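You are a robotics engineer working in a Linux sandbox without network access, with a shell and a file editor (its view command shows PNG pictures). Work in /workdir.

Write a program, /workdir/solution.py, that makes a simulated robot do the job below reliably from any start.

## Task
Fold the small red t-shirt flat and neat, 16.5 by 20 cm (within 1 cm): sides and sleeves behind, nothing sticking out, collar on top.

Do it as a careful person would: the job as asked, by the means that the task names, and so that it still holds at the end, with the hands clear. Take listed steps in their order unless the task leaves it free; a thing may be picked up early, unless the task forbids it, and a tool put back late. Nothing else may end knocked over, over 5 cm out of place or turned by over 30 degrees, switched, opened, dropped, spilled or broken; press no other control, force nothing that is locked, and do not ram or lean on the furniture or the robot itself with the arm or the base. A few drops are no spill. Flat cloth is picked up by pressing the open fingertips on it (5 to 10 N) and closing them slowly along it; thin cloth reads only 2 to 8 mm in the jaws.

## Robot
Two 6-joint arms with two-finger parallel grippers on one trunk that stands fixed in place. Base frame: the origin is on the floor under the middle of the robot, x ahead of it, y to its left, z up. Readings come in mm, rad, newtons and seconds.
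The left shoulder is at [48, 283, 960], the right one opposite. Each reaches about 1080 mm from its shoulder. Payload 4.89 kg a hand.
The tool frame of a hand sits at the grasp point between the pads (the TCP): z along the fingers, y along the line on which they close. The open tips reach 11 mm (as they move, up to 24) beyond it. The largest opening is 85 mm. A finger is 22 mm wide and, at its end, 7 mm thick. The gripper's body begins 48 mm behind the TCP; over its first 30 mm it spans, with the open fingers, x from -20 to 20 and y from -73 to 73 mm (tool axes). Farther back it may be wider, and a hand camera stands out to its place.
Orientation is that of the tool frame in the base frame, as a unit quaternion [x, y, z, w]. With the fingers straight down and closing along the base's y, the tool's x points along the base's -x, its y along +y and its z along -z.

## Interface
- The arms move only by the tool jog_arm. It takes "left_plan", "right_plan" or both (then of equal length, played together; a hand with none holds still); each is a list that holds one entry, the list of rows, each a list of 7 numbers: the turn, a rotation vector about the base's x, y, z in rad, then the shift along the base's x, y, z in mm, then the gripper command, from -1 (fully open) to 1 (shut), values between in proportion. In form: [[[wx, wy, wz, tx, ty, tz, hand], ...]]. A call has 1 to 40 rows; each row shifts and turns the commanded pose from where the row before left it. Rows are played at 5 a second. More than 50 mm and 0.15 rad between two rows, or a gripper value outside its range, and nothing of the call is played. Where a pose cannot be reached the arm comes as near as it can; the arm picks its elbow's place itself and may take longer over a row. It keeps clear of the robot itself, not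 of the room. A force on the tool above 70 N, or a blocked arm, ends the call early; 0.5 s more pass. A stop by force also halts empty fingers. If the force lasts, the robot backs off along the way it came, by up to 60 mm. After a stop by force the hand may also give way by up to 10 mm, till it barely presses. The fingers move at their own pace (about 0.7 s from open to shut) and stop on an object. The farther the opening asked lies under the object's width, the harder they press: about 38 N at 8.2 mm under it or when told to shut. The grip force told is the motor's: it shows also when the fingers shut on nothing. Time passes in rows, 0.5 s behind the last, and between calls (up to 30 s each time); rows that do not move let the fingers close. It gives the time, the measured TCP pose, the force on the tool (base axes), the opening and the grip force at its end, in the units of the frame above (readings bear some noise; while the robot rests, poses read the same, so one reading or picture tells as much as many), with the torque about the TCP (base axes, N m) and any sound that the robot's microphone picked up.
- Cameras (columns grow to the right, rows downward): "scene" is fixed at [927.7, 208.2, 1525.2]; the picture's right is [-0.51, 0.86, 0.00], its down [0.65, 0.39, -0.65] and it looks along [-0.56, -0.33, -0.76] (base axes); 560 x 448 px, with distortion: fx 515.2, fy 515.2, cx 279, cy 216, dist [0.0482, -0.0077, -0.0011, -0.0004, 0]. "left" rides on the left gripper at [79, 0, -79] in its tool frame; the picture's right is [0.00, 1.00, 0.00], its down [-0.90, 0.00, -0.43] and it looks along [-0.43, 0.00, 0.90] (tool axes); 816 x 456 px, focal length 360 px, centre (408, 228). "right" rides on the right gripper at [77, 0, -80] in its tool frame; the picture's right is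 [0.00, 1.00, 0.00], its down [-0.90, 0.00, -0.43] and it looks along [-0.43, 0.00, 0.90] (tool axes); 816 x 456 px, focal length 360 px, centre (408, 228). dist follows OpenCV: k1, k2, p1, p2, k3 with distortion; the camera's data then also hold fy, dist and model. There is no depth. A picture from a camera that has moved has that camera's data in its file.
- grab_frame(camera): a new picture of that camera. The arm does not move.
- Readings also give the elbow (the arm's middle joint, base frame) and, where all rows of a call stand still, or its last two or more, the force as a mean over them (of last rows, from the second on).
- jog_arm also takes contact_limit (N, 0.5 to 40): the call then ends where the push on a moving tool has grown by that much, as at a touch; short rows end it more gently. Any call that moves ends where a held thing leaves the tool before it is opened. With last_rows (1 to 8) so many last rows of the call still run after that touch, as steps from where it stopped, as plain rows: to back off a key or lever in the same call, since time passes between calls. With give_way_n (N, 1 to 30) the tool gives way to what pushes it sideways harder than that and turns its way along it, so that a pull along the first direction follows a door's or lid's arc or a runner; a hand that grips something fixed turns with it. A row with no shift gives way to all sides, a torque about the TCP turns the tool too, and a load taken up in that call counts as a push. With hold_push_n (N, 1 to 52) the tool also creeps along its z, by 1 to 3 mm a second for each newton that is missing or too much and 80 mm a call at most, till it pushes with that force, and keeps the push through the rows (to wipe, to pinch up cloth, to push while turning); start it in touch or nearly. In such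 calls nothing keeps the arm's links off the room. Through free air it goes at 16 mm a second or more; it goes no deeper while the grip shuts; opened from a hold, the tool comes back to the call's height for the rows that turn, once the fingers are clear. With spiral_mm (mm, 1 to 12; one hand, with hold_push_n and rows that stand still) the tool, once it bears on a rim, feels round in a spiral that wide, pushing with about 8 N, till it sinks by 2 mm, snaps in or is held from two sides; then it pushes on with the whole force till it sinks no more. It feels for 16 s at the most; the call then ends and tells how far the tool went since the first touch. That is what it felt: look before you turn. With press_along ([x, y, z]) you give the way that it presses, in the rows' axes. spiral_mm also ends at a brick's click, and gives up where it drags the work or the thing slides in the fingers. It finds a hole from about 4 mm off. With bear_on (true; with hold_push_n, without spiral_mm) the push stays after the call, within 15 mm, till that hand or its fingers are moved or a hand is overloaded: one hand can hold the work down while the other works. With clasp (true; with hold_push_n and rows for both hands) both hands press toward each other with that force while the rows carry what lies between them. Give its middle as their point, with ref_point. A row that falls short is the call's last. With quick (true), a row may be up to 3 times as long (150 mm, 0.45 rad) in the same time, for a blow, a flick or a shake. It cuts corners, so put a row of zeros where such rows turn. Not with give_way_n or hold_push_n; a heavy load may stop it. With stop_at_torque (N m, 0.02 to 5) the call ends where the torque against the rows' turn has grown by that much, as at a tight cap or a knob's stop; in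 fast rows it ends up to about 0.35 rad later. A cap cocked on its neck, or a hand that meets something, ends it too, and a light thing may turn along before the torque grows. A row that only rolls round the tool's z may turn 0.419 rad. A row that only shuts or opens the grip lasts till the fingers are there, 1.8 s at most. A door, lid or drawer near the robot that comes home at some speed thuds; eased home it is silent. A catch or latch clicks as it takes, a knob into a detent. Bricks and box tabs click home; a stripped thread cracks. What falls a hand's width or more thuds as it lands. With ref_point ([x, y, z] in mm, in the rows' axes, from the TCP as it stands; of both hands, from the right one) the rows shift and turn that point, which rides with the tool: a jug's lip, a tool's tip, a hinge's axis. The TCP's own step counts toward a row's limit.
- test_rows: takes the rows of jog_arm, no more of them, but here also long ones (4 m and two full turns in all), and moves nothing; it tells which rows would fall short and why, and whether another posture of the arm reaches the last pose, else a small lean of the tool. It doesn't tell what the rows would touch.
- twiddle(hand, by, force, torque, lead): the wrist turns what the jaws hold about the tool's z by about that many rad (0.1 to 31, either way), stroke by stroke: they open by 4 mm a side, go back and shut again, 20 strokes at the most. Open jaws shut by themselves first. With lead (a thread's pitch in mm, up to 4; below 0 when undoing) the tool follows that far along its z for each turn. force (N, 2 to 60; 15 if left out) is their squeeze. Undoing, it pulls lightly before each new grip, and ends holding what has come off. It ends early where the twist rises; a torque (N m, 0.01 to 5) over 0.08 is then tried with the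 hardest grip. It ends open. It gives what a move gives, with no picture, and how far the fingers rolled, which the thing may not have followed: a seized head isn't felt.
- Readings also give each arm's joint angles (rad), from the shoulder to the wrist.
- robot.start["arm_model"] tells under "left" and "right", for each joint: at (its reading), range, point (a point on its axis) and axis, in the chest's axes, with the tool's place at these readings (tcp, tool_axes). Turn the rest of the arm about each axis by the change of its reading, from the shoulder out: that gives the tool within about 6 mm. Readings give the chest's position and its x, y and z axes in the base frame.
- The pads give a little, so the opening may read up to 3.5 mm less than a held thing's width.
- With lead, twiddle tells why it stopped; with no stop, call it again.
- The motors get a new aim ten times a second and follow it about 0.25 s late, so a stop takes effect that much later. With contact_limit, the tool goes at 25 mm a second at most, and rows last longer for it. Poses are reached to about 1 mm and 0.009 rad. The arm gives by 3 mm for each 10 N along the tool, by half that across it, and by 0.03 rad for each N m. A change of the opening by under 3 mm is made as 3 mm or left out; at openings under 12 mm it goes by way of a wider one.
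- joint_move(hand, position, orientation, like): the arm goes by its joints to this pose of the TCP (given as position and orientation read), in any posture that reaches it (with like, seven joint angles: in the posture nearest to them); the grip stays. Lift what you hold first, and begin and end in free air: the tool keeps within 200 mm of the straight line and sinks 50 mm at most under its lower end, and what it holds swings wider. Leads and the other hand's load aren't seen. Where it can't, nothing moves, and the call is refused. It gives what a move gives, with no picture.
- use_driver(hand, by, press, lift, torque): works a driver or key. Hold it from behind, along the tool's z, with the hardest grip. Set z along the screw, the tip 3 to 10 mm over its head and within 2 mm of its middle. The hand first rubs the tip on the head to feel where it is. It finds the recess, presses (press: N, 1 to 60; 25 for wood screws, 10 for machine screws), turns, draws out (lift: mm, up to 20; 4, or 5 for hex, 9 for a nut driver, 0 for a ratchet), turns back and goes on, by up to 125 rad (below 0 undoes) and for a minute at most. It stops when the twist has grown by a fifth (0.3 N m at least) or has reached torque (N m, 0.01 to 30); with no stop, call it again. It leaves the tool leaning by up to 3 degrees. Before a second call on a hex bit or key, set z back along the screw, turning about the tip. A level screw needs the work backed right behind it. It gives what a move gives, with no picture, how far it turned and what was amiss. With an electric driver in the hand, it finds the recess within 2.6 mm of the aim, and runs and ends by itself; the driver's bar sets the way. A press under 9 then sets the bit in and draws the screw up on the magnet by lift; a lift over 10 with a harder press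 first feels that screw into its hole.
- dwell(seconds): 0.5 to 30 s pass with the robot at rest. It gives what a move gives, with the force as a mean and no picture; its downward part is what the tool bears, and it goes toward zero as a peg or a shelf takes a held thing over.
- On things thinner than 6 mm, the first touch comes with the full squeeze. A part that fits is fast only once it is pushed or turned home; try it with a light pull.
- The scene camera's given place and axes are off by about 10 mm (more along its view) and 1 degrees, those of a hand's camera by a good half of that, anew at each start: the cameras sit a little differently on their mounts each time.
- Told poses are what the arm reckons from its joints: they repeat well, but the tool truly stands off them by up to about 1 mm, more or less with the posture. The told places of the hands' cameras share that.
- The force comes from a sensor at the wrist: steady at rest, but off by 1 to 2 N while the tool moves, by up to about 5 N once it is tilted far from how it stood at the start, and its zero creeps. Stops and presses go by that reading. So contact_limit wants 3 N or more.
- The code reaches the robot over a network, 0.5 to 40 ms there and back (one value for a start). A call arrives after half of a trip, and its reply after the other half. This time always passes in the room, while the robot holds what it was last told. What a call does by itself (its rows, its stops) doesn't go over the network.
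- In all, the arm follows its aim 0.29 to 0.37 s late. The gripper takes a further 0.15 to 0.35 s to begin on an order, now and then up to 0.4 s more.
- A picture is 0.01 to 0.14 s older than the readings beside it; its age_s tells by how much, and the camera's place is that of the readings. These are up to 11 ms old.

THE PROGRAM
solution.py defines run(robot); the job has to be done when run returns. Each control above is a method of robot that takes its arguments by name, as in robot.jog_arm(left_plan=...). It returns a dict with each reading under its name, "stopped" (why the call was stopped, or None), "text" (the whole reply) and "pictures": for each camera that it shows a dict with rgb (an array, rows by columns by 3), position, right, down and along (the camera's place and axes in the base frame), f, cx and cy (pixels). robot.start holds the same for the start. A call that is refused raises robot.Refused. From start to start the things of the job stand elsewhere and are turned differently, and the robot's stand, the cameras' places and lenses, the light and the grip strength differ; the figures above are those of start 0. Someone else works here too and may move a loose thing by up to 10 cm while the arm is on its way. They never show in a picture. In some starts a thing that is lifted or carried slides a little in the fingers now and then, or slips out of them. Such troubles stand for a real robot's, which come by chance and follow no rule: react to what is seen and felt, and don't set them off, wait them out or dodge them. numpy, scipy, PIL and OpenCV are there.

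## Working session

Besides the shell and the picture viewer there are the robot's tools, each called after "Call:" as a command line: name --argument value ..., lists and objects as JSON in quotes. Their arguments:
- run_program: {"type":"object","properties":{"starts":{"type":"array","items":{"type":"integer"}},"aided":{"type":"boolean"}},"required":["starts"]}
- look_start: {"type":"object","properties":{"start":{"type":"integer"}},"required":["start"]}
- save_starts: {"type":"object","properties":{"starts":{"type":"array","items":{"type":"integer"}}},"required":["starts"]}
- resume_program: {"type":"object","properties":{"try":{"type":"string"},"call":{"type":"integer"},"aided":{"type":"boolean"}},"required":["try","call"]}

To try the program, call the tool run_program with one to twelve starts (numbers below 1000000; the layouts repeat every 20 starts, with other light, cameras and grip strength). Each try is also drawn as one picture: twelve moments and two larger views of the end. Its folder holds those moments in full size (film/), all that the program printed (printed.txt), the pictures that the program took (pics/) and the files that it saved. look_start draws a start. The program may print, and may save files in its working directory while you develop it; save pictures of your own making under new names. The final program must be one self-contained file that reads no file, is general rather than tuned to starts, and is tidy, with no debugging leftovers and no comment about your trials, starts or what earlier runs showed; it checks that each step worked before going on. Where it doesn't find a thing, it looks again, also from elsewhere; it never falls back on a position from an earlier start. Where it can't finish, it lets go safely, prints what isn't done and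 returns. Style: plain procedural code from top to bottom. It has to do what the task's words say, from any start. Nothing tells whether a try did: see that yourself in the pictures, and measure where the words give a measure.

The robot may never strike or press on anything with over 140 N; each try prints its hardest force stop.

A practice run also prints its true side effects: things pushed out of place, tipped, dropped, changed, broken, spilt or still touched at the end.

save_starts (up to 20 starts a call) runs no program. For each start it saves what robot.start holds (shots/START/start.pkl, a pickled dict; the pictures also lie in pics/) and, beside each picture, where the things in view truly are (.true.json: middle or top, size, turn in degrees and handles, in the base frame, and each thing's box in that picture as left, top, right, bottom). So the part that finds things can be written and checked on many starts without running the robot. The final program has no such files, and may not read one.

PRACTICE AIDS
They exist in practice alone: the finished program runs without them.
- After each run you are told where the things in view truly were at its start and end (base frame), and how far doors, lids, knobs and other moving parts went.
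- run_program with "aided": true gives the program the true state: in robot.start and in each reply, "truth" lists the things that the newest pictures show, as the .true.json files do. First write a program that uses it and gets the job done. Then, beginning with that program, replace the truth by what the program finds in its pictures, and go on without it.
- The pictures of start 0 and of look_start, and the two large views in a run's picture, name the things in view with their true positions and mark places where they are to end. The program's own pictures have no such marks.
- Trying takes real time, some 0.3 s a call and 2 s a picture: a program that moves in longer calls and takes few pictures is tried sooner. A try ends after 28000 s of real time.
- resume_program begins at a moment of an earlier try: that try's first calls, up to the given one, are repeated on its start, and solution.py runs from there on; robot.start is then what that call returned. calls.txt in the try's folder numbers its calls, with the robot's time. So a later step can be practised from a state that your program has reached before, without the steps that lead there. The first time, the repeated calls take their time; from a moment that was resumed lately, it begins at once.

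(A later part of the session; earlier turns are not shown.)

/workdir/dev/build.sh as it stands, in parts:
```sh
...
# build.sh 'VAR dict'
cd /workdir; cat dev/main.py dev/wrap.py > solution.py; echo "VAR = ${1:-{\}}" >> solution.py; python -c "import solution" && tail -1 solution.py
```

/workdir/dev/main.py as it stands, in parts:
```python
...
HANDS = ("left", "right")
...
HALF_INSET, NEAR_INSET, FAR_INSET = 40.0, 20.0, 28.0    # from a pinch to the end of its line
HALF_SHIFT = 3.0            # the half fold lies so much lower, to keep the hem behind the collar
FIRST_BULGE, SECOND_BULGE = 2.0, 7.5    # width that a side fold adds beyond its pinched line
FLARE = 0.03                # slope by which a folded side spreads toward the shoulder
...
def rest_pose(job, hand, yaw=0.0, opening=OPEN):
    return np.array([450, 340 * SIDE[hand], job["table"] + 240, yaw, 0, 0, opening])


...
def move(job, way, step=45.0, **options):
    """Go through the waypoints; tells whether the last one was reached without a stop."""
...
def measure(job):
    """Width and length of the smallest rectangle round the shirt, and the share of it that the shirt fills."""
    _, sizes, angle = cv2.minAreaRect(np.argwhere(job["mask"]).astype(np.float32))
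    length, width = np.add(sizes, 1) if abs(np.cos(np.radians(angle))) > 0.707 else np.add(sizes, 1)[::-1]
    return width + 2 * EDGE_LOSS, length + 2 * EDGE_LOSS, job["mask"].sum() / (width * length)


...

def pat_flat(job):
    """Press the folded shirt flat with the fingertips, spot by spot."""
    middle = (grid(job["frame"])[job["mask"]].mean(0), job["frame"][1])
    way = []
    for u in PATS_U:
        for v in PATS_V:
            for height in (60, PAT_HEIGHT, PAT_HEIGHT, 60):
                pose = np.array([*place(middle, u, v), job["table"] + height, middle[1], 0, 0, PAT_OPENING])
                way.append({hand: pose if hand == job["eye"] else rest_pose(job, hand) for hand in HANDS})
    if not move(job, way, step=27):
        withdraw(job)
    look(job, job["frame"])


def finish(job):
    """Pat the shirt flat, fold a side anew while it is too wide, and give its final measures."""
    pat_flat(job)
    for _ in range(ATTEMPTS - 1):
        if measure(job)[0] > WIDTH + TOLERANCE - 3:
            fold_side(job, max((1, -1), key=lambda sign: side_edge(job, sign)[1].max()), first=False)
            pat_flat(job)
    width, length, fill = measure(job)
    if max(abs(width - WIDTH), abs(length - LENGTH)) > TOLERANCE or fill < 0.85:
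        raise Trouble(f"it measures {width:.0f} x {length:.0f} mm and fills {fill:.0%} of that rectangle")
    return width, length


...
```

View /workdir/pics/chk019.png

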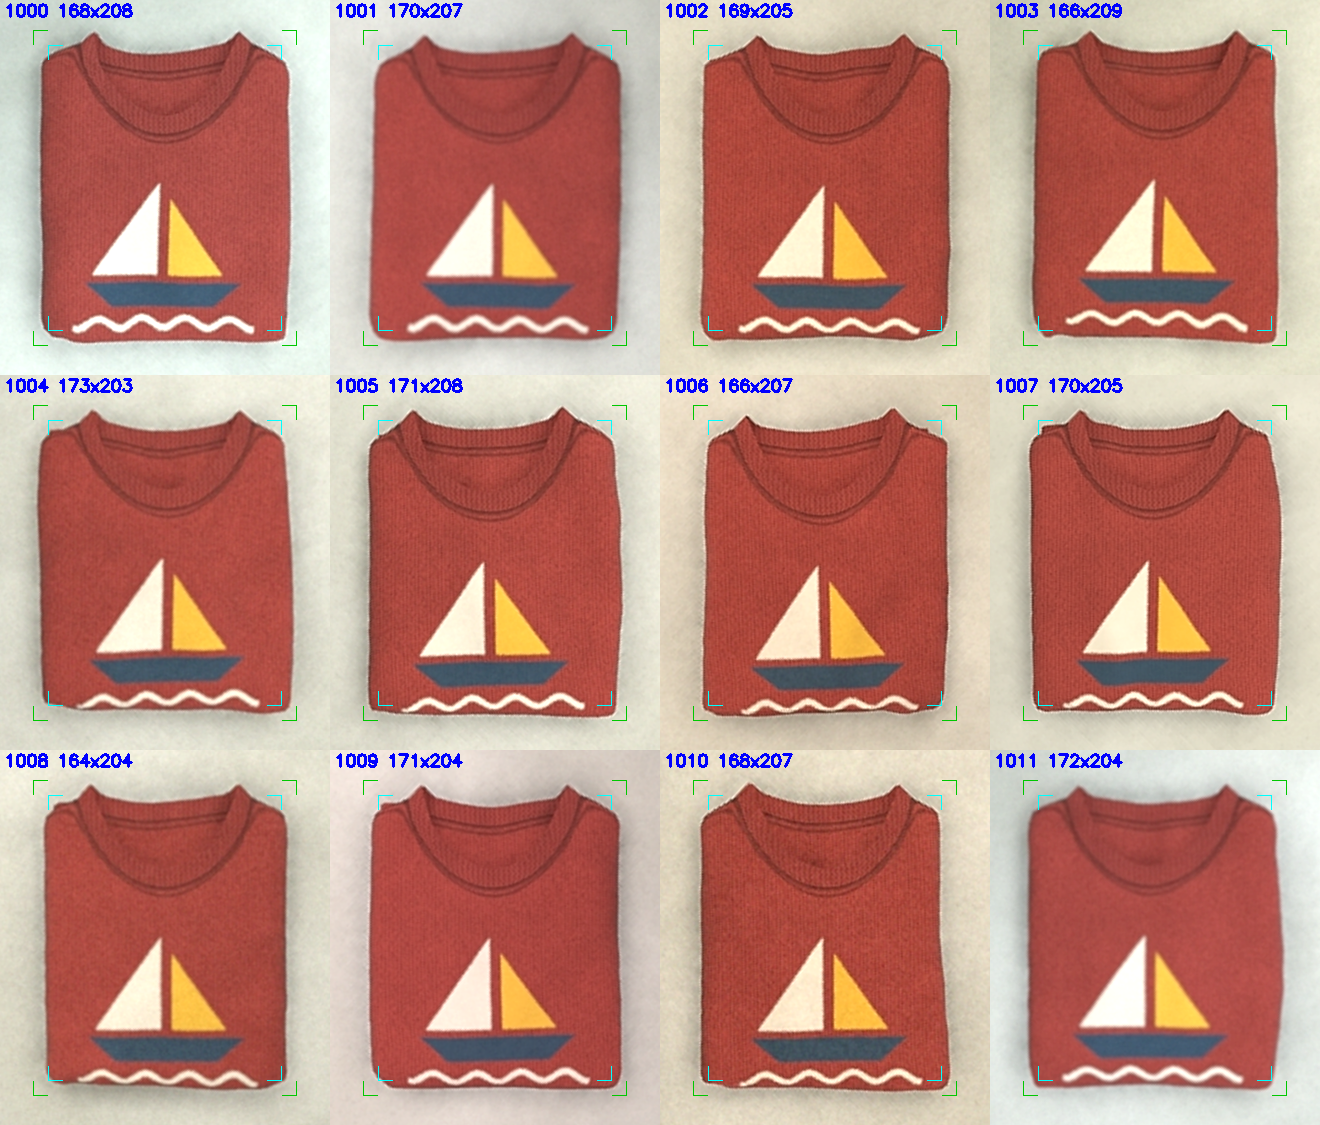

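```bash
cd /workdir && cp dev/main.py dev/main_v4.py && python3 - <<'EOF'
p='dev/main.py'; s=open(p).read()
s=s.replace("HALF_SHIFT = 3.0 ","HALF_SHIFT = 1.0 ")
s=s.replace("FIRST_BULGE, SECOND_BULGE = 2.0, 7.5 ","FIRST_BULGE, SECOND_BULGE = 2.0, 9.5 ")
s=s.replace('''    """Pat the shirt flat, fold a side anew while it is too wide, and give its final measures."""''','''    """Pat the shirt flat, fold a side anew while it is too wide, park the hands and give the final measures."""''')
s=s.replace('''            pat_flat(job)
    width, length, fill = measure(job)
''','''            pat_flat(job)
    move(job, [{hand: rest_pose(job, hand) for hand in HANDS}])
    width, length, fill = measure(job)
''')
open(p,'w').write(s)
EOF
diff dev/main_v4.py dev/main.py; cp dev/main.py solution.py; python3 -c "import ast;ast.parse(open('solution.py').read())"; md5sum solution.py
```

```text
41,42c41,42
< HALF_SHIFT = 3.0            # the half fold lies so much lower, to keep the hem behind the collar
< FIRST_BULGE, SECOND_BULGE = 2.0, 7.5    # width that a side fold adds beyond its pinched line
---
> HALF_SHIFT = 1.0            # the half fold lies so much lower, to keep the hem behind the collar
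> FIRST_BULGE, SECOND_BULGE = 2.0, 9.5    # width that a side fold adds beyond its pinched line
599c599
<     """Pat the shirt flat, fold a side anew while it is too wide, and give its final measures."""
---
>     """Pat the shirt flat, fold a side anew while it is too wide, park the hands and give the final measures."""
604a605
>     move(job, [{hand: rest_pose(job, hand) for hand in HANDS}])
60f580576a8c7c2d7f7cf0931166cff9  solution.py
```

Call:
run_program --starts '[1012,1013,1014,1015,1016,1017,1018,1019,1020,1021,1022,1023]'

```text
start 1012: the program ran to its end; ended at 132 s after 53 calls; force stops 0; side effects: none; picture: runs/020_start1012/film.png
truly, at the start (base frame, mm): small red t-shirt middle [559.0, -101.0, 742.0], its own corners (two of the hem, then the upper outer ends) [[376.0, 76.0, 742.0], [336.0, -223.0, 742.0], [628.0, -342.0, 743.0], [689.0, 114.0, 743.0]], the middle of its top edge [737.0, -125.0, 742.0], 100% lying open
truly, at the end (base frame, mm): small red t-shirt middle [524.0, -94.0, 751.0], its own corners (two of the hem, then the upper outer ends) [[582.0, -157.0, 742.0], [581.0, -175.0, 742.0], [553.0, -77.0, 741.0], [516.0, -97.0, 757.0]], the middle of its top edge [595.0, -160.0, 750.0], 27% lying open
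The shirt is folded to 163 x 202 mm, collar on top.

start 1013: the program ran to its end; ended at 132 s after 53 calls; force stops 0; side effects: none; picture: runs/020_start1013/film.png
truly, at the start (base frame, mm): small red t-shirt middle [465.0, -23.0, 742.0], its own corners (two of the hem, then the upper outer ends) [[246.0, 107.0, 742.0], [276.0, -193.0, 743.0], [588.0, -241.0, 743.0], [542.0, 217.0, 743.0]], the middle of its top edge [644.0, -4.0, 742.0], 100% lying open
truly, at the end (base frame, mm): small red t-shirt middle [429.0, -19.0, 752.0], its own corners (two of the hem, then the upper outer ends) [[496.0, -74.0, 742.0], [473.0, -81.0, 742.0], [448.0, 3.0, 741.0], [410.0, -38.0, 751.0]], the middle of its top edge [498.0, -90.0, 750.0], 28% lying open
The shirt is folded to 172 x 201 mm, collar on top.

start 1014: the program ran to its end; ended at 133 s after 53 calls; force stops 0; side effects: none; picture: runs/020_start1014/film.png
truly, at the start (base frame, mm): small red t-shirt middle [550.0, 126.0, 742.0], its own corners (two of the hem, then the upper outer ends) [[319.0, 233.0, 742.0], [379.0, -62.0, 742.0], [694.0, -80.0, 743.0], [603.0, 371.0, 743.0]], the middle of its top edge [726.0, 161.0, 742.0], 100% lying open
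truly, at the end (base frame, mm): small red t-shirt middle [516.0, 119.0, 751.0], its own corners (two of the hem, then the upper outer ends) [[575.0, 191.0, 742.0], [573.0, 186.0, 744.0], [514.0, 134.0, 750.0], [535.0, 105.0, 741.0]], the middle of its top edge [591.0, 183.0, 752.0], 26% lying open
The shirt is folded to 162 x 204 mm, collar on top.

start 1015: the program ran to its end; ended at 134 s after 53 calls; force stops 0; side effects: none; picture: runs/020_start1015/film.png
truly, at the start (base frame, mm): small red t-shirt middle [465.0, -25.0, 742.0], its own corners (two of the hem, then the upper outer ends) [[276.0, 146.0, 742.0], [246.0, -154.0, 742.0], [542.0, -264.0, 743.0], [588.0, 194.0, 743.0]], the middle of its top edge [644.0, -43.0, 742.0], 100% lying open; yellow gumdrop middle [950.0, -185.0, 750.0], turned 0.0 degrees
truly, at the end (base frame, mm): small red t-shirt middle [428.0, -20.0, 751.0], its own corners (two of the hem, then the upper outer ends) [[500.0, -80.0, 742.0], [494.0, -78.0, 741.0], [457.0, 4.0, 741.0], [424.0, -28.0, 752.0]], the middle of its top edge [500.0, -91.0, 753.0], 27% lying open
The shirt is folded to 162 x 204 mm, collar on top.

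start 1016: the program ran to its end; ended at 136 s after 53 calls; force stops 0; side effects: none; picture: runs/020_start1016/film.png
truly, at the start (base frame, mm): small red t-shirt middle [444.0, 24.0, 742.0], its own corners (two of the hem, then the upper outer ends) [[224.0, 152.0, 742.0], [257.0, -148.0, 743.0], [569.0, -193.0, 743.0], [519.0, 264.0, 743.0]], the middle of its top edge [623.0, 44.0, 742.0], 100% lying open; yellow gumdrop middle [950.0, -135.0, 750.0], turned 0.0 degrees; red gumdrop middle [1005.0, -135.0, 750.0], turned 0.0 degrees; gingerbread side middle [1010.0, -58.0, 775.0], turned 0.0 degrees; gingerbread side middle [1010.0, -13.0, 775.0], turned 0.0 degrees
truly, at the end (base frame, mm): small red t-shirt middle [407.0, 17.0, 751.0], its own corners (two of the hem, then the upper outer ends) [[467.0, 86.0, 742.0], [475.0, 59.0, 742.0], [413.0, 25.0, 749.0], [430.0, -4.0, 741.0]], the middle of its top edge [479.0, 83.0, 747.0], 28% lying open
The shirt is folded to 162 x 203 mm, collar on top.

start 1017: the program ran to its end; ended at 133 s after 53 calls; force stops 0; side effects: none; picture: runs/020_start1017/film.png
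truly, at the start (base frame, mm): small red t-shirt middle [572.0, 34.0, 742.0], its own corners (two of the hem, then the upper outer ends) [[391.0, 213.0, 742.0], [347.0, -85.0, 742.0], [638.0, -208.0, 743.0], [705.0, 247.0, 743.0]], the middle of its top edge [750.0, 8.0, 742.0], 100% lying open
truly, at the end (base frame, mm): small red t-shirt middle [541.0, 28.0, 751.0], its own corners (two of the hem, then the upper outer ends) [[601.0, 106.0, 742.0], [612.0, 89.0, 742.0], [529.0, 47.0, 749.0], [564.0, 8.0, 741.0]], the middle of its top edge [610.0, 96.0, 750.0], 27% lying open
The shirt is folded to 164 x 202 mm, collar on top.

start 1018: the program ran to its end; ended at 133 s after 53 calls; force stops 0; side effects: none; picture: runs/020_start1018/film.png
truly, at the start (base frame, mm): small red t-shirt middle [455.0, -12.0, 742.0], its own corners (two of the hem, then the upper outer ends) [[218.0, 80.0, 742.0], [297.0, -211.0, 742.0], [613.0, -208.0, 743.0], [493.0, 237.0, 743.0]], the middle of its top edge [629.0, 35.0, 742.0], 100% lying open
truly, at the end (base frame, mm): small red t-shirt middle [417.0, -15.0, 751.0], its own corners (two of the hem, then the upper outer ends) [[469.0, 57.0, 742.0], [492.0, 42.0, 742.0], [421.0, 9.0, 748.0], [433.0, -36.0, 741.0]], the middle of its top edge [494.0, 48.0, 750.0], 27% lying open
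The shirt is folded to 165 x 206 mm, collar on top.

start 1019: the program ran to its end; ended at 135 s after 53 calls; force stops 0; side effects: none; picture: runs/020_start1019/film.png
truly, at the start (base frame, mm): small red t-shirt middle [495.0, 19.0, 742.0], its own corners (two of the hem, then the upper outer ends) [[259.0, 111.0, 742.0], [337.0, -179.0, 742.0], [653.0, -177.0, 743.0], [533.0, 268.0, 743.0]], the middle of its top edge [670.0, 66.0, 742.0], 100% lying open
truly, at the end (base frame, mm): small red t-shirt middle [460.0, 11.0, 751.0], its own corners (two of the hem, then the upper outer ends) [[519.0, 77.0, 742.0], [533.0, 70.0, 742.0], [449.0, 39.0, 749.0], [476.0, -15.0, 741.0]], the middle of its top edge [534.0, 77.0, 750.0], 27% lying open
The shirt is folded to 166 x 204 mm, collar on top.

start 1020: the program ran to its end; ended at 134 s after 53 calls; force stops 0; side effects: none; picture: runs/020_start1020/film.png
truly, at the start (base frame, mm): small red t-shirt middle [567.0, 31.0, 742.0], its own corners (two of the hem, then the upper outer ends) [[333.0, 132.0, 742.0], [401.0, -162.0, 742.0], [717.0, -171.0, 743.0], [613.0, 278.0, 743.0]], the middle of its top edge [742.0, 71.0, 742.0], 100% lying open
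truly, at the end (base frame, mm): small red t-shirt middle [531.0, 22.0, 752.0], its own corners (two of the hem, then the upper outer ends) [[579.0, 105.0, 742.0], [599.0, 63.0, 748.0], [515.0, 38.0, 745.0], [567.0, 13.0, 741.0]], the middle of its top edge [605.0, 87.0, 748.0], 28% lying open
The shirt is folded to 171 x 209 mm, collar on top.

start 1021: the program ran to its end; ended at 133 s after 53 calls; force stops 0; side effects: none; picture: runs/020_start1021/film.png
truly, at the start (base frame, mm): small red t-shirt middle [596.0, -98.0, 742.0], its own corners (two of the hem, then the upper outer ends) [[390.0, 52.0, 742.0], [391.0, -249.0, 742.0], [698.0, -328.0, 743.0], [696.0, 133.0, 743.0]], the middle of its top edge [776.0, -97.0, 742.0], 100% lying open
truly, at the end (base frame, mm): small red t-shirt middle [561.0, -88.0, 751.0], its own corners (two of the hem, then the upper outer ends) [[639.0, -144.0, 742.0], [620.0, -148.0, 742.0], [588.0, -64.0, 741.0], [558.0, -105.0, 749.0]], the middle of its top edge [630.0, -155.0, 752.0], 27% lying open
The shirt is folded to 166 x 202 mm, collar on top.

start 1022: the program ran to its end; ended at 134 s after 53 calls; force stops 0; side effects: none; picture: runs/020_start1022/film.png
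truly, at the start (base frame, mm): small red t-shirt middle [473.0, -41.0, 742.0], its own corners (two of the hem, then the upper outer ends) [[264.0, 104.0, 742.0], [272.0, -197.0, 742.0], [580.0, -268.0, 743.0], [567.0, 192.0, 743.0]], the middle of its top edge [653.0, -36.0, 742.0], 100% lying open; yellow gumdrop middle [950.0, -185.0, 750.0], turned 0.0 degrees
truly, at the end (base frame, mm): small red t-shirt middle [443.0, -31.0, 751.0], its own corners (two of the hem, then the upper outer ends) [[511.0, -94.0, 742.0], [505.0, -104.0, 744.0], [468.0, -10.0, 741.0], [433.0, -49.0, 749.0]], the middle of its top edge [513.0, -99.0, 751.0], 27% lying open
The shirt is folded to 160 x 202 mm, collar on top.

start 1023: the program ran to its end; ended at 185 s after 70 calls; force stops 0; side effects: none; picture: runs/020_start1023/film.png
truly, at the start (base frame, mm): small red t-shirt middle [489.0, 60.0, 742.0], its own corners (two of the hem, then the upper outer ends) [[252.0, 154.0, 742.0], [329.0, -138.0, 742.0], [645.0, -137.0, 743.0], [528.0, 308.0, 743.0]], the middle of its top edge [663.0, 106.0, 742.0], 100% lying open
truly, at the end (base frame, mm): small red t-shirt middle [457.0, 49.0, 751.0], its own corners (two of the hem, then the upper outer ends) [[523.0, 118.0, 742.0], [523.0, 109.0, 742.0], [439.0, 88.0, 749.0], [485.0, 24.0, 741.0]], the middle of its top edge [524.0, 118.0, 753.0], 26% lying open
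The shirt is folded to 160 x 200 mm, collar on top.
```

```bash
cd /workdir && OUT=/workdir/pics/chk020.png python3 dev/chk.py 'runs/020_*'
```

```text
1012 cloth z 740.8 flat hem width 300 length 400 end 164 x 202 fill 0.91 | The shirt is folded to 163 x 202 mm, collar on top.
1013 cloth z 741.6 flat hem width 302 length 400 end 171 x 201 fill 0.91 | The shirt is folded to 172 x 201 mm, collar on top.
1014 cloth z 741.4 flat hem width 302 length 402 end 161 x 204 fill 0.92 | The shirt is folded to 162 x 204 mm, collar on top.
1015 cloth z 742.0 flat hem width 302 length 402 end 162 x 204 fill 0.91 | The shirt is folded to 162 x 204 mm, collar on top.
1016 cloth z 744.8 flat hem width 300 length 400 end 162 x 202 fill 0.94 | The shirt is folded to 162 x 203 mm, collar on top.
1017 cloth z 746.1 flat hem width 302 length 400 end 165 x 203 fill 0.92 | The shirt is folded to 164 x 202 mm, collar on top.
1018 cloth z 743.9 flat hem width 302 length 402 end 166 x 205 fill 0.91 | The shirt is folded to 165 x 206 mm, collar on top.
1019 cloth z 743.4 flat hem width 302 length 402 end 167 x 204 fill 0.92 | The shirt is folded to 166 x 204 mm, collar on top.
1020 cloth z 746.8 flat hem width 300 length 400 end 171 x 208 fill 0.88 | The shirt is folded to 171 x 209 mm, collar on top.
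1021 cloth z 740.2 flat hem width 302 length 400 end 166 x 202 fill 0.90 | The shirt is folded to 166 x 202 mm, collar on top.
1022 cloth z 740.1 flat hem width 300 length 400 end 159 x 202 fill 0.93 | The shirt is folded to 160 x 202 mm, collar on top.
1023 cloth z 747.5 flat hem width 300 length 400 end 161 x 200 fill 0.92 | The shirt is folded to 160 x 200 mm, collar on top.
```

View /workdir/pics/chk020.png

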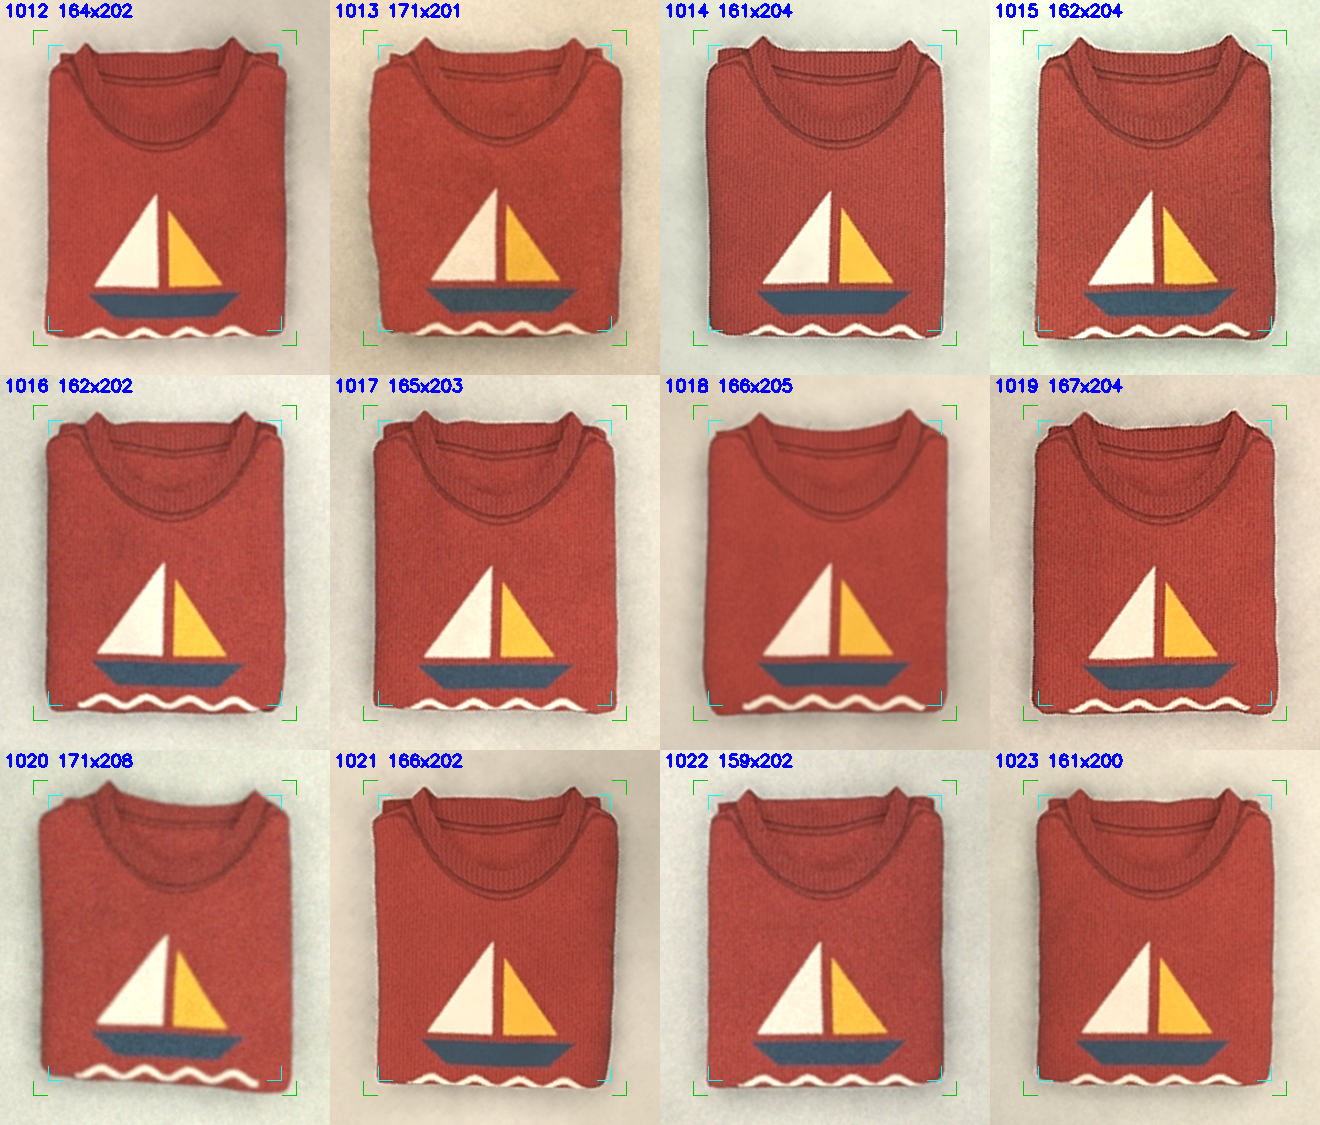

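View /workdir/runs/020_start1020/film.png

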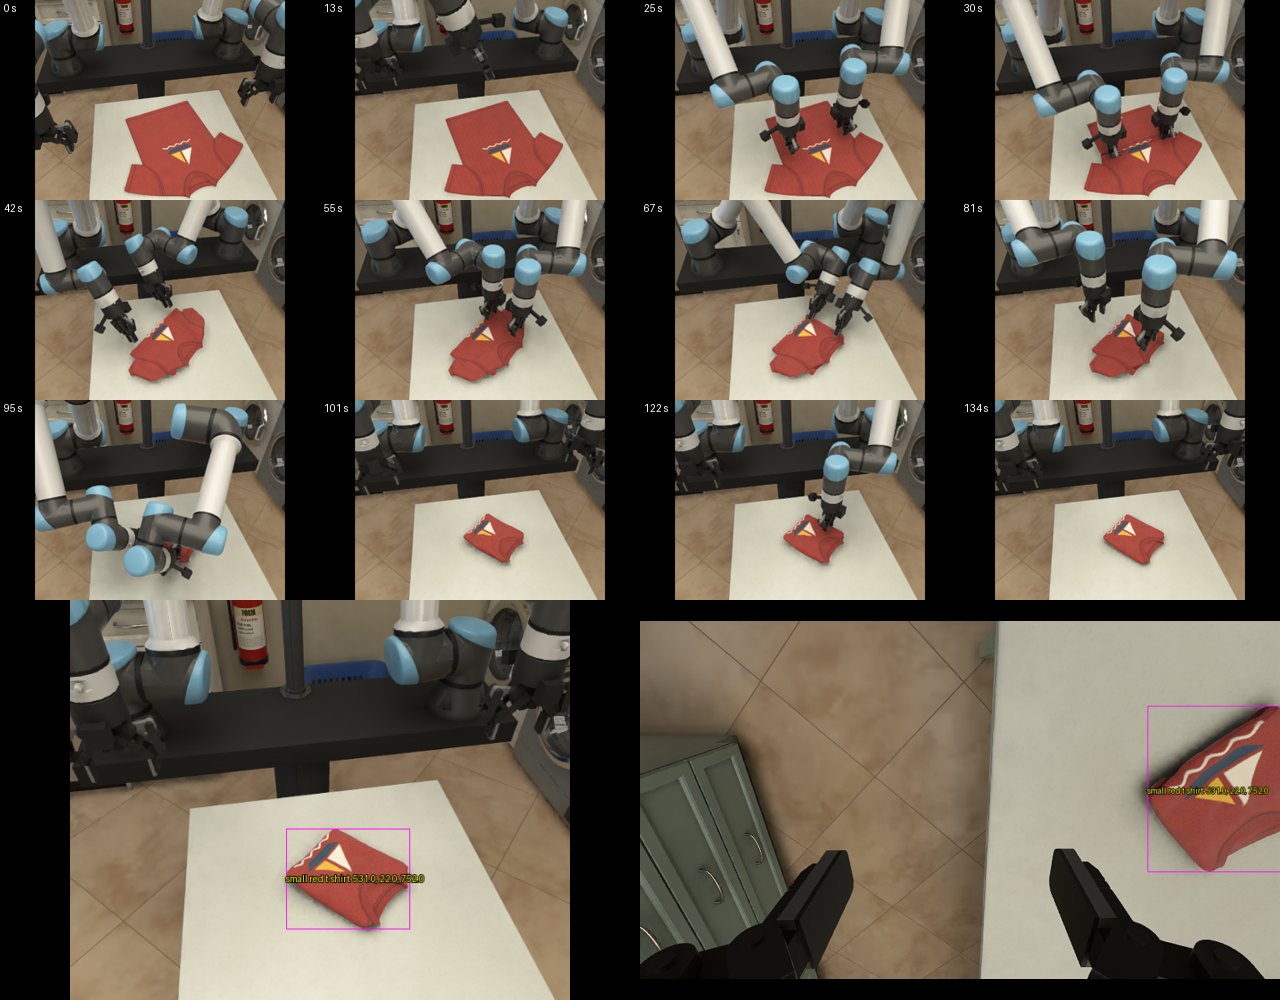

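Call:
run_program --starts '[734204,734205,734206,734207,734208,734209,734210,734211,480020,912353,257776,61419]'

```text
start 734204: the program ran to its end; ended at 129 s after 53 calls; force stops 0; side effects: none; picture: runs/021_start734204/film.png
truly, at the start (base frame, mm): small red t-shirt middle [488.0, 40.0, 742.0], its own corners (two of the hem, then the upper outer ends) [[262.0, 157.0, 742.0], [308.0, -140.0, 742.0], [622.0, -173.0, 743.0], [553.0, 282.0, 743.0]], the middle of its top edge [666.0, 67.0, 742.0], 100% lying open
truly, at the end (base frame, mm): small red t-shirt middle [453.0, 28.0, 751.0], its own corners (two of the hem, then the upper outer ends) [[512.0, 98.0, 742.0], [519.0, 83.0, 742.0], [457.0, 40.0, 746.0], [478.0, 4.0, 741.0]], the middle of its top edge [526.0, 96.0, 750.0], 27% lying open
The shirt is folded to 164 x 204 mm, collar on top.

start 734205: the program ran to its end; ended at 132 s after 53 calls; force stops 0; side effects: none; picture: runs/021_start734205/film.png
truly, at the start (base frame, mm): small red t-shirt middle [496.0, 41.0, 742.0], its own corners (two of the hem, then the upper outer ends) [[277.0, 171.0, 742.0], [307.0, -129.0, 742.0], [619.0, -178.0, 743.0], [573.0, 280.0, 743.0]], the middle of its top edge [675.0, 59.0, 742.0], 100% lying open
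truly, at the end (base frame, mm): small red t-shirt middle [465.0, 33.0, 751.0], its own corners (two of the hem, then the upper outer ends) [[520.0, 115.0, 742.0], [545.0, 74.0, 741.0], [452.0, 40.0, 745.0], [488.0, 13.0, 741.0]], the middle of its top edge [536.0, 99.0, 751.0], 27% lying open
The shirt is folded to 166 x 201 mm, collar on top.

start 734206: the program ran to its end; ended at 130 s after 53 calls; force stops 0; side effects: none; picture: runs/021_start734206/film.png
truly, at the start (base frame, mm): small red t-shirt middle [487.0, 9.0, 742.0], its own corners (two of the hem, then the upper outer ends) [[294.0, 175.0, 742.0], [271.0, -125.0, 742.0], [570.0, -228.0, 743.0], [605.0, 231.0, 743.0]], the middle of its top edge [666.0, -4.0, 742.0], 100% lying open; yellow gumdrop middle [950.0, -185.0, 750.0], turned 0.0 degrees; red gumdrop middle [1005.0, -185.0, 750.0], turned 0.0 degrees
truly, at the end (base frame, mm): small red t-shirt middle [452.0, 22.0, 751.0], its own corners (two of the hem, then the upper outer ends) [[519.0, -41.0, 742.0], [514.0, -39.0, 742.0], [476.0, 49.0, 741.0], [456.0, 17.0, 750.0]], the middle of its top edge [521.0, -49.0, 753.0], 27% lying open
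The shirt is folded to 162 x 202 mm, collar on top.

start 734207: the program ran to its end; ended at 133 s after 53 calls; force stops 0; side effects: none; picture: runs/021_start734207/film.png
truly, at the start (base frame, mm): small red t-shirt middle [547.0, 98.0, 742.0], its own corners (two of the hem, then the upper outer ends) [[299.0, 151.0, 742.0], [422.0, -124.0, 742.0], [734.0, -71.0, 743.0], [545.0, 349.0, 743.0]], the middle of its top edge [712.0, 172.0, 742.0], 100% lying open
truly, at the end (base frame, mm): small red t-shirt middle [513.0, 86.0, 751.0], its own corners (two of the hem, then the upper outer ends) [[571.0, 148.0, 742.0], [581.0, 141.0, 742.0], [502.0, 108.0, 750.0], [535.0, 68.0, 741.0]], the middle of its top edge [590.0, 151.0, 747.0], 28% lying open
The shirt is folded to 166 x 204 mm, collar on top.

start 734208: the program ran to its end; ended at 130 s after 53 calls; force stops 0; side effects: none; picture: runs/021_start734208/film.png
truly, at the start (base frame, mm): small red t-shirt middle [500.0, -15.0, 742.0], its own corners (two of the hem, then the upper outer ends) [[305.0, 149.0, 742.0], [286.0, -151.0, 742.0], [586.0, -251.0, 743.0], [615.0, 209.0, 743.0]], the middle of its top edge [680.0, -26.0, 742.0], 100% lying open
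truly, at the end (base frame, mm): small red t-shirt middle [459.0, -9.0, 751.0], its own corners (two of the hem, then the upper outer ends) [[528.0, -61.0, 742.0], [518.0, -72.0, 742.0], [476.0, 10.0, 741.0], [457.0, -16.0, 747.0]], the middle of its top edge [538.0, -72.0, 745.0], 28% lying open
The shirt is folded to 166 x 201 mm, collar on top.

start 734209: the program ran to its end; ended at 132 s after 53 calls; force stops 0; side effects: none; picture: runs/021_start734209/film.png
truly, at the start (base frame, mm): small red t-shirt middle [480.0, -66.0, 742.0], its own corners (two of the hem, then the upper outer ends) [[262.0, 65.0, 742.0], [290.0, -234.0, 742.0], [601.0, -286.0, 743.0], [559.0, 173.0, 743.0]], the middle of its top edge [659.0, -49.0, 742.0], 100% lying open; yellow gumdrop middle [950.0, -235.0, 750.0], turned 0.0 degrees
truly, at the end (base frame, mm): small red t-shirt middle [443.0, -58.0, 751.0], its own corners (two of the hem, then the upper outer ends) [[509.0, -120.0, 742.0], [510.0, -128.0, 742.0], [470.0, -39.0, 741.0], [437.0, -72.0, 747.0]], the middle of its top edge [517.0, -122.0, 752.0], 27% lying open
The shirt is folded to 162 x 203 mm, collar on top.

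start 734210: the program ran to its end; ended at 134 s after 53 calls; force stops 0; side effects: none; picture: runs/021_start734210/film.png
truly, at the start (base frame, mm): small red t-shirt middle [552.0, 120.0, 742.0], its own corners (two of the hem, then the upper outer ends) [[346.0, 269.0, 742.0], [348.0, -32.0, 742.0], [655.0, -110.0, 743.0], [651.0, 351.0, 743.0]], the middle of its top edge [732.0, 121.0, 742.0], 100% lying open; yellow gumdrop middle [1000.0, -85.0, 750.0], turned 0.0 degrees
truly, at the end (base frame, mm): small red t-shirt middle [516.0, 116.0, 751.0], its own corners (two of the hem, then the upper outer ends) [[572.0, 201.0, 742.0], [574.0, 160.0, 744.0], [516.0, 131.0, 750.0], [535.0, 99.0, 741.0]], the middle of its top edge [595.0, 176.0, 750.0], 27% lying open
The shirt is folded to 166 x 208 mm, collar on top.

start 734211: the program ran to its end; ended at 135 s after 53 calls; force stops 0; side effects: none; picture: runs/021_start734211/film.png
truly, at the start (base frame, mm): small red t-shirt middle [466.0, -1.0, 742.0], its own corners (two of the hem, then the upper outer ends) [[239.0, 113.0, 742.0], [289.0, -184.0, 742.0], [604.0, -211.0, 743.0], [527.0, 243.0, 743.0]], the middle of its top edge [643.0, 29.0, 742.0], 100% lying open
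truly, at the end (base frame, mm): small red t-shirt middle [433.0, -9.0, 751.0], its own corners (two of the hem, then the upper outer ends) [[495.0, 58.0, 742.0], [502.0, 49.0, 742.0], [419.0, 18.0, 750.0], [453.0, -33.0, 741.0]], the middle of its top edge [502.0, 60.0, 755.0], 28% lying open
The shirt is folded to 168 x 202 mm, collar on top.

start 480020: the program ran to its end; ended at 132 s after 53 calls; force stops 0; side effects: none; picture: runs/021_start480020/film.png
truly, at the start (base frame, mm): small red t-shirt middle [567.0, 31.0, 742.0], its own corners (two of the hem, then the upper outer ends) [[333.0, 132.0, 742.0], [401.0, -162.0, 742.0], [717.0, -171.0, 743.0], [613.0, 278.0, 743.0]], the middle of its top edge [742.0, 71.0, 742.0], 100% lying open
truly, at the end (base frame, mm): small red t-shirt middle [535.0, 21.0, 751.0], its own corners (two of the hem, then the upper outer ends) [[598.0, 96.0, 742.0], [591.0, 85.0, 742.0], [526.0, 39.0, 749.0], [561.0, -9.0, 741.0]], the middle of its top edge [607.0, 89.0, 752.0], 26% lying open
The shirt is folded to 161 x 204 mm, collar on top.

start 912353: the program ran to its end; ended at 133 s after 53 calls; force stops 0; side effects: none; picture: runs/021_start912353/film.png
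truly, at the start (base frame, mm): small red t-shirt middle [465.0, -23.0, 742.0], its own corners (two of the hem, then the upper outer ends) [[246.0, 107.0, 742.0], [276.0, -193.0, 743.0], [588.0, -241.0, 743.0], [542.0, 217.0, 743.0]], the middle of its top edge [644.0, -4.0, 742.0], 100% lying open
truly, at the end (base frame, mm): small red t-shirt middle [434.0, -12.0, 751.0], its own corners (two of the hem, then the upper outer ends) [[506.0, -73.0, 742.0], [481.0, -87.0, 742.0], [458.0, 11.0, 741.0], [440.0, -15.0, 748.0]], the middle of its top edge [507.0, -76.0, 751.0], 28% lying open
The shirt is folded to 164 x 202 mm, collar on top.

start 257776: the program ran to its end; ended at 133 s after 53 calls; force stops 0; side effects: none; picture: runs/021_start257776/film.png
truly, at the start (base frame, mm): small red t-shirt middle [444.0, 24.0, 742.0], its own corners (two of the hem, then the upper outer ends) [[224.0, 152.0, 742.0], [257.0, -148.0, 743.0], [569.0, -193.0, 743.0], [519.0, 264.0, 743.0]], the middle of its top edge [623.0, 44.0, 742.0], 100% lying open
truly, at the end (base frame, mm): small red t-shirt middle [410.0, 19.0, 751.0], its own corners (two of the hem, then the upper outer ends) [[474.0, 90.0, 742.0], [470.0, 72.0, 741.0], [409.0, 41.0, 748.0], [435.0, -3.0, 741.0]], the middle of its top edge [482.0, 84.0, 754.0], 27% lying open
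The shirt is folded to 160 x 202 mm, collar on top.

start 61419: the program ran to its end; ended at 133 s after 53 calls; force stops 0; side effects: none; picture: runs/021_start61419/film.png
truly, at the start (base frame, mm): small red t-shirt middle [495.0, 19.0, 742.0], its own corners (two of the hem, then the upper outer ends) [[259.0, 111.0, 742.0], [337.0, -179.0, 742.0], [653.0, -177.0, 743.0], [533.0, 268.0, 743.0]], the middle of its top edge [670.0, 66.0, 742.0], 100% lying open
truly, at the end (base frame, mm): small red t-shirt middle [463.0, 12.0, 750.0], its own corners (two of the hem, then the upper outer ends) [[518.0, 83.0, 741.0], [537.0, 71.0, 742.0], [468.0, 26.0, 746.0], [478.0, -16.0, 741.0]], the middle of its top edge [536.0, 78.0, 752.0], 27% lying open
The shirt is folded to 165 x 202 mm, collar on top.
```

```bash
cd /workdir && OUT=/workdir/pics/chk021.png python3 dev/chk.py 'runs/021_*'; md5sum solution.py runs/021_start61419/solution.py runs/020_start1012/solution.py; grep -nE "open\(|pickle|truth|start [0-9]|print\(" solution.py; diff <(awk '{print $NF}' runs/020_start1023/calls.txt | tail -20 | tr '\n' ' ') /dev/null; ls runs/020_start1023/pics | grep png | tr '\n' ' '
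```

```text
61419 cloth z 742.6 flat hem width 300 length 400 end 165 x 202 fill 0.92 | The shirt is folded to 165 x 202 mm, collar on top.
257776 cloth z 744.2 flat hem width 302 length 402 end 160 x 202 fill 0.92 | The shirt is folded to 160 x 202 mm, collar on top.
480020 cloth z 741.9 flat hem width 302 length 402 end 161 x 204 fill 0.90 | The shirt is folded to 161 x 204 mm, collar on top.
734204 cloth z 746.4 flat hem width 300 length 400 end 163 x 204 fill 0.92 | The shirt is folded to 164 x 204 mm, collar on top.
734205 cloth z 742.9 flat hem width 302 length 402 end 166 x 203 fill 0.92 | The shirt is folded to 166 x 201 mm, collar on top.
734206 cloth z 751.2 flat hem width 302 length 402 end 163 x 202 fill 0.92 | The shirt is folded to 162 x 202 mm, collar on top.
734207 cloth z 745.0 flat hem width 300 length 400 end 167 x 205 fill 0.91 | The shirt is folded to 166 x 204 mm, collar on top.
734208 cloth z 738.1 flat hem width 300 length 400 end 166 x 202 fill 0.92 | The shirt is folded to 166 x 201 mm, collar on top.
734209 cloth z 740.0 flat hem width 302 length 400 end 163 x 204 fill 0.91 | The shirt is folded to 162 x 203 mm, collar on top.
734210 cloth z 740.6 flat hem width 302 length 402 end 165 x 208 fill 0.89 | The shirt is folded to 166 x 208 mm, collar on top.
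734211 cloth z 748.6 flat hem width 302 length 402 end 168 x 202 fill 0.92 | The shirt is folded to 168 x 202 mm, collar on top.
912353 cloth z 744.5 flat hem width 302 length 402 end 164 x 203 fill 0.93 | The shirt is folded to 164 x 202 mm, collar on top.
60f580576a8c7c2d7f7cf0931166cff9  solution.py
60f580576a8c7c2d7f7cf0931166cff9  runs/021_start61419/solution.py
60f580576a8c7c2d7f7cf0931166cff9  runs/020_start1012/solution.py
633:        print("The shirt is folded to %.0f x %.0f mm, collar on top." % finish(job))
635:        print(f"Not done: {', '.join(todo)} ({trouble}).")
639:            print(f"The hands could not be cleared ({refusal}).")
1d0
< jog_arm grab_frame jog_arm grab_frame jog_arm jog_arm grab_frame jog_arm jog_arm jog_arm jog_arm jog_arm jog_arm grab_frame jog_arm jog_arm jog_arm jog_arm grab_frame jog_arm 
\ No newline at end of file
000_left.png 000_right.png 000_scene.png 002_left.png 004_left.png 007_left.png 010_left.png 016_left.png 020_left.png 031_left.png 033_left.png 037_left.png 047_left.png 050_left.png 053_left.png 063_left.png 071_left.png 074_left.png 077_left.png 086_left.png 093_left.png 
```

View /workdir/pics/chk021.png

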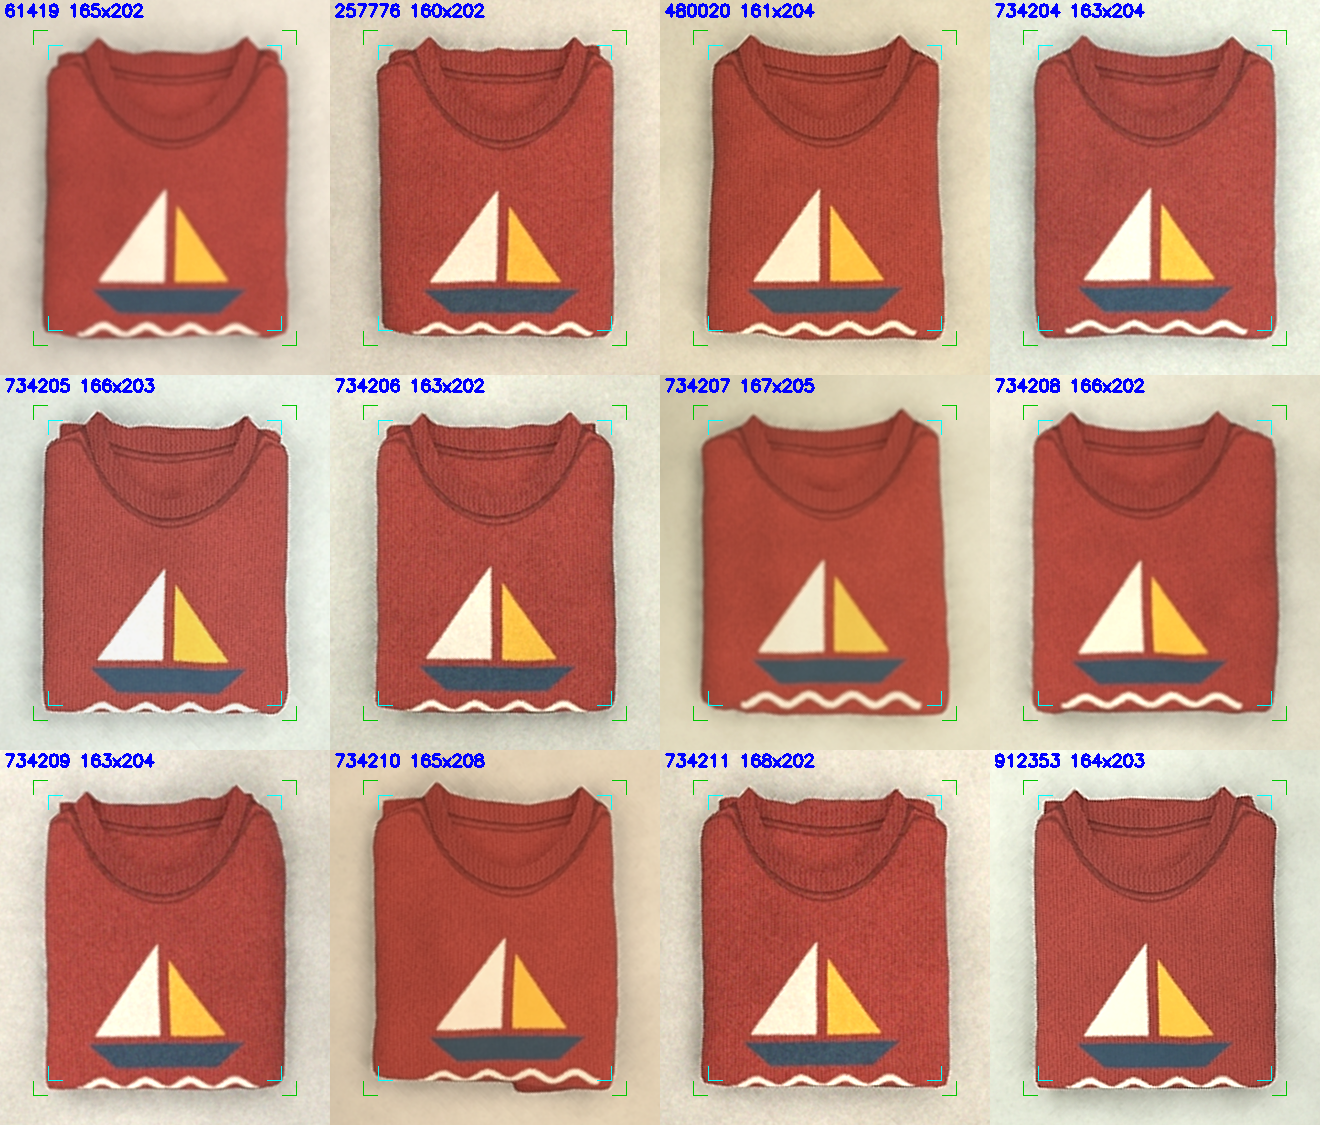

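View /workdir/runs/020_start1023/film.png

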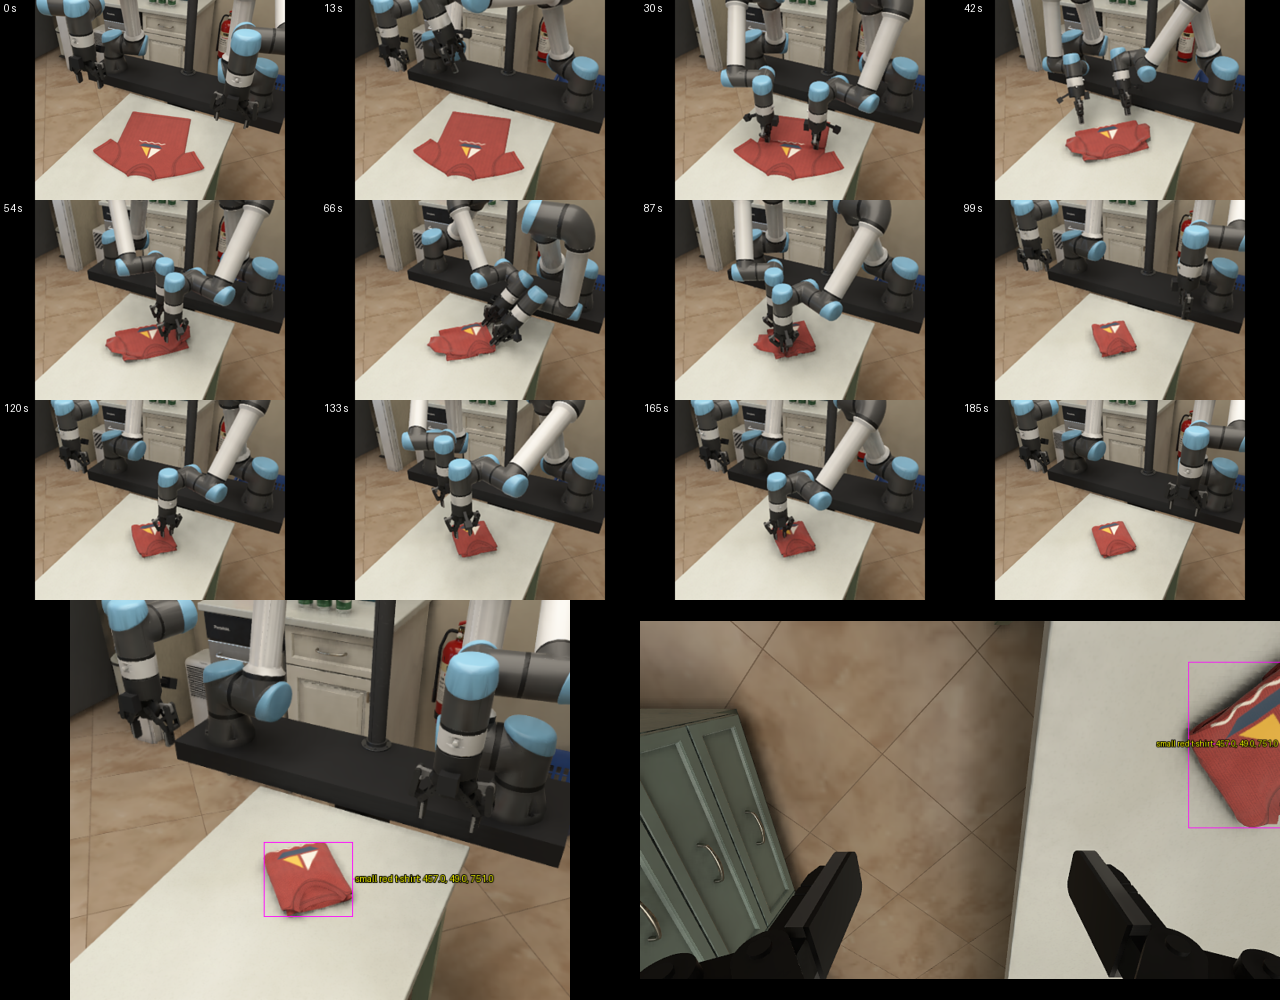

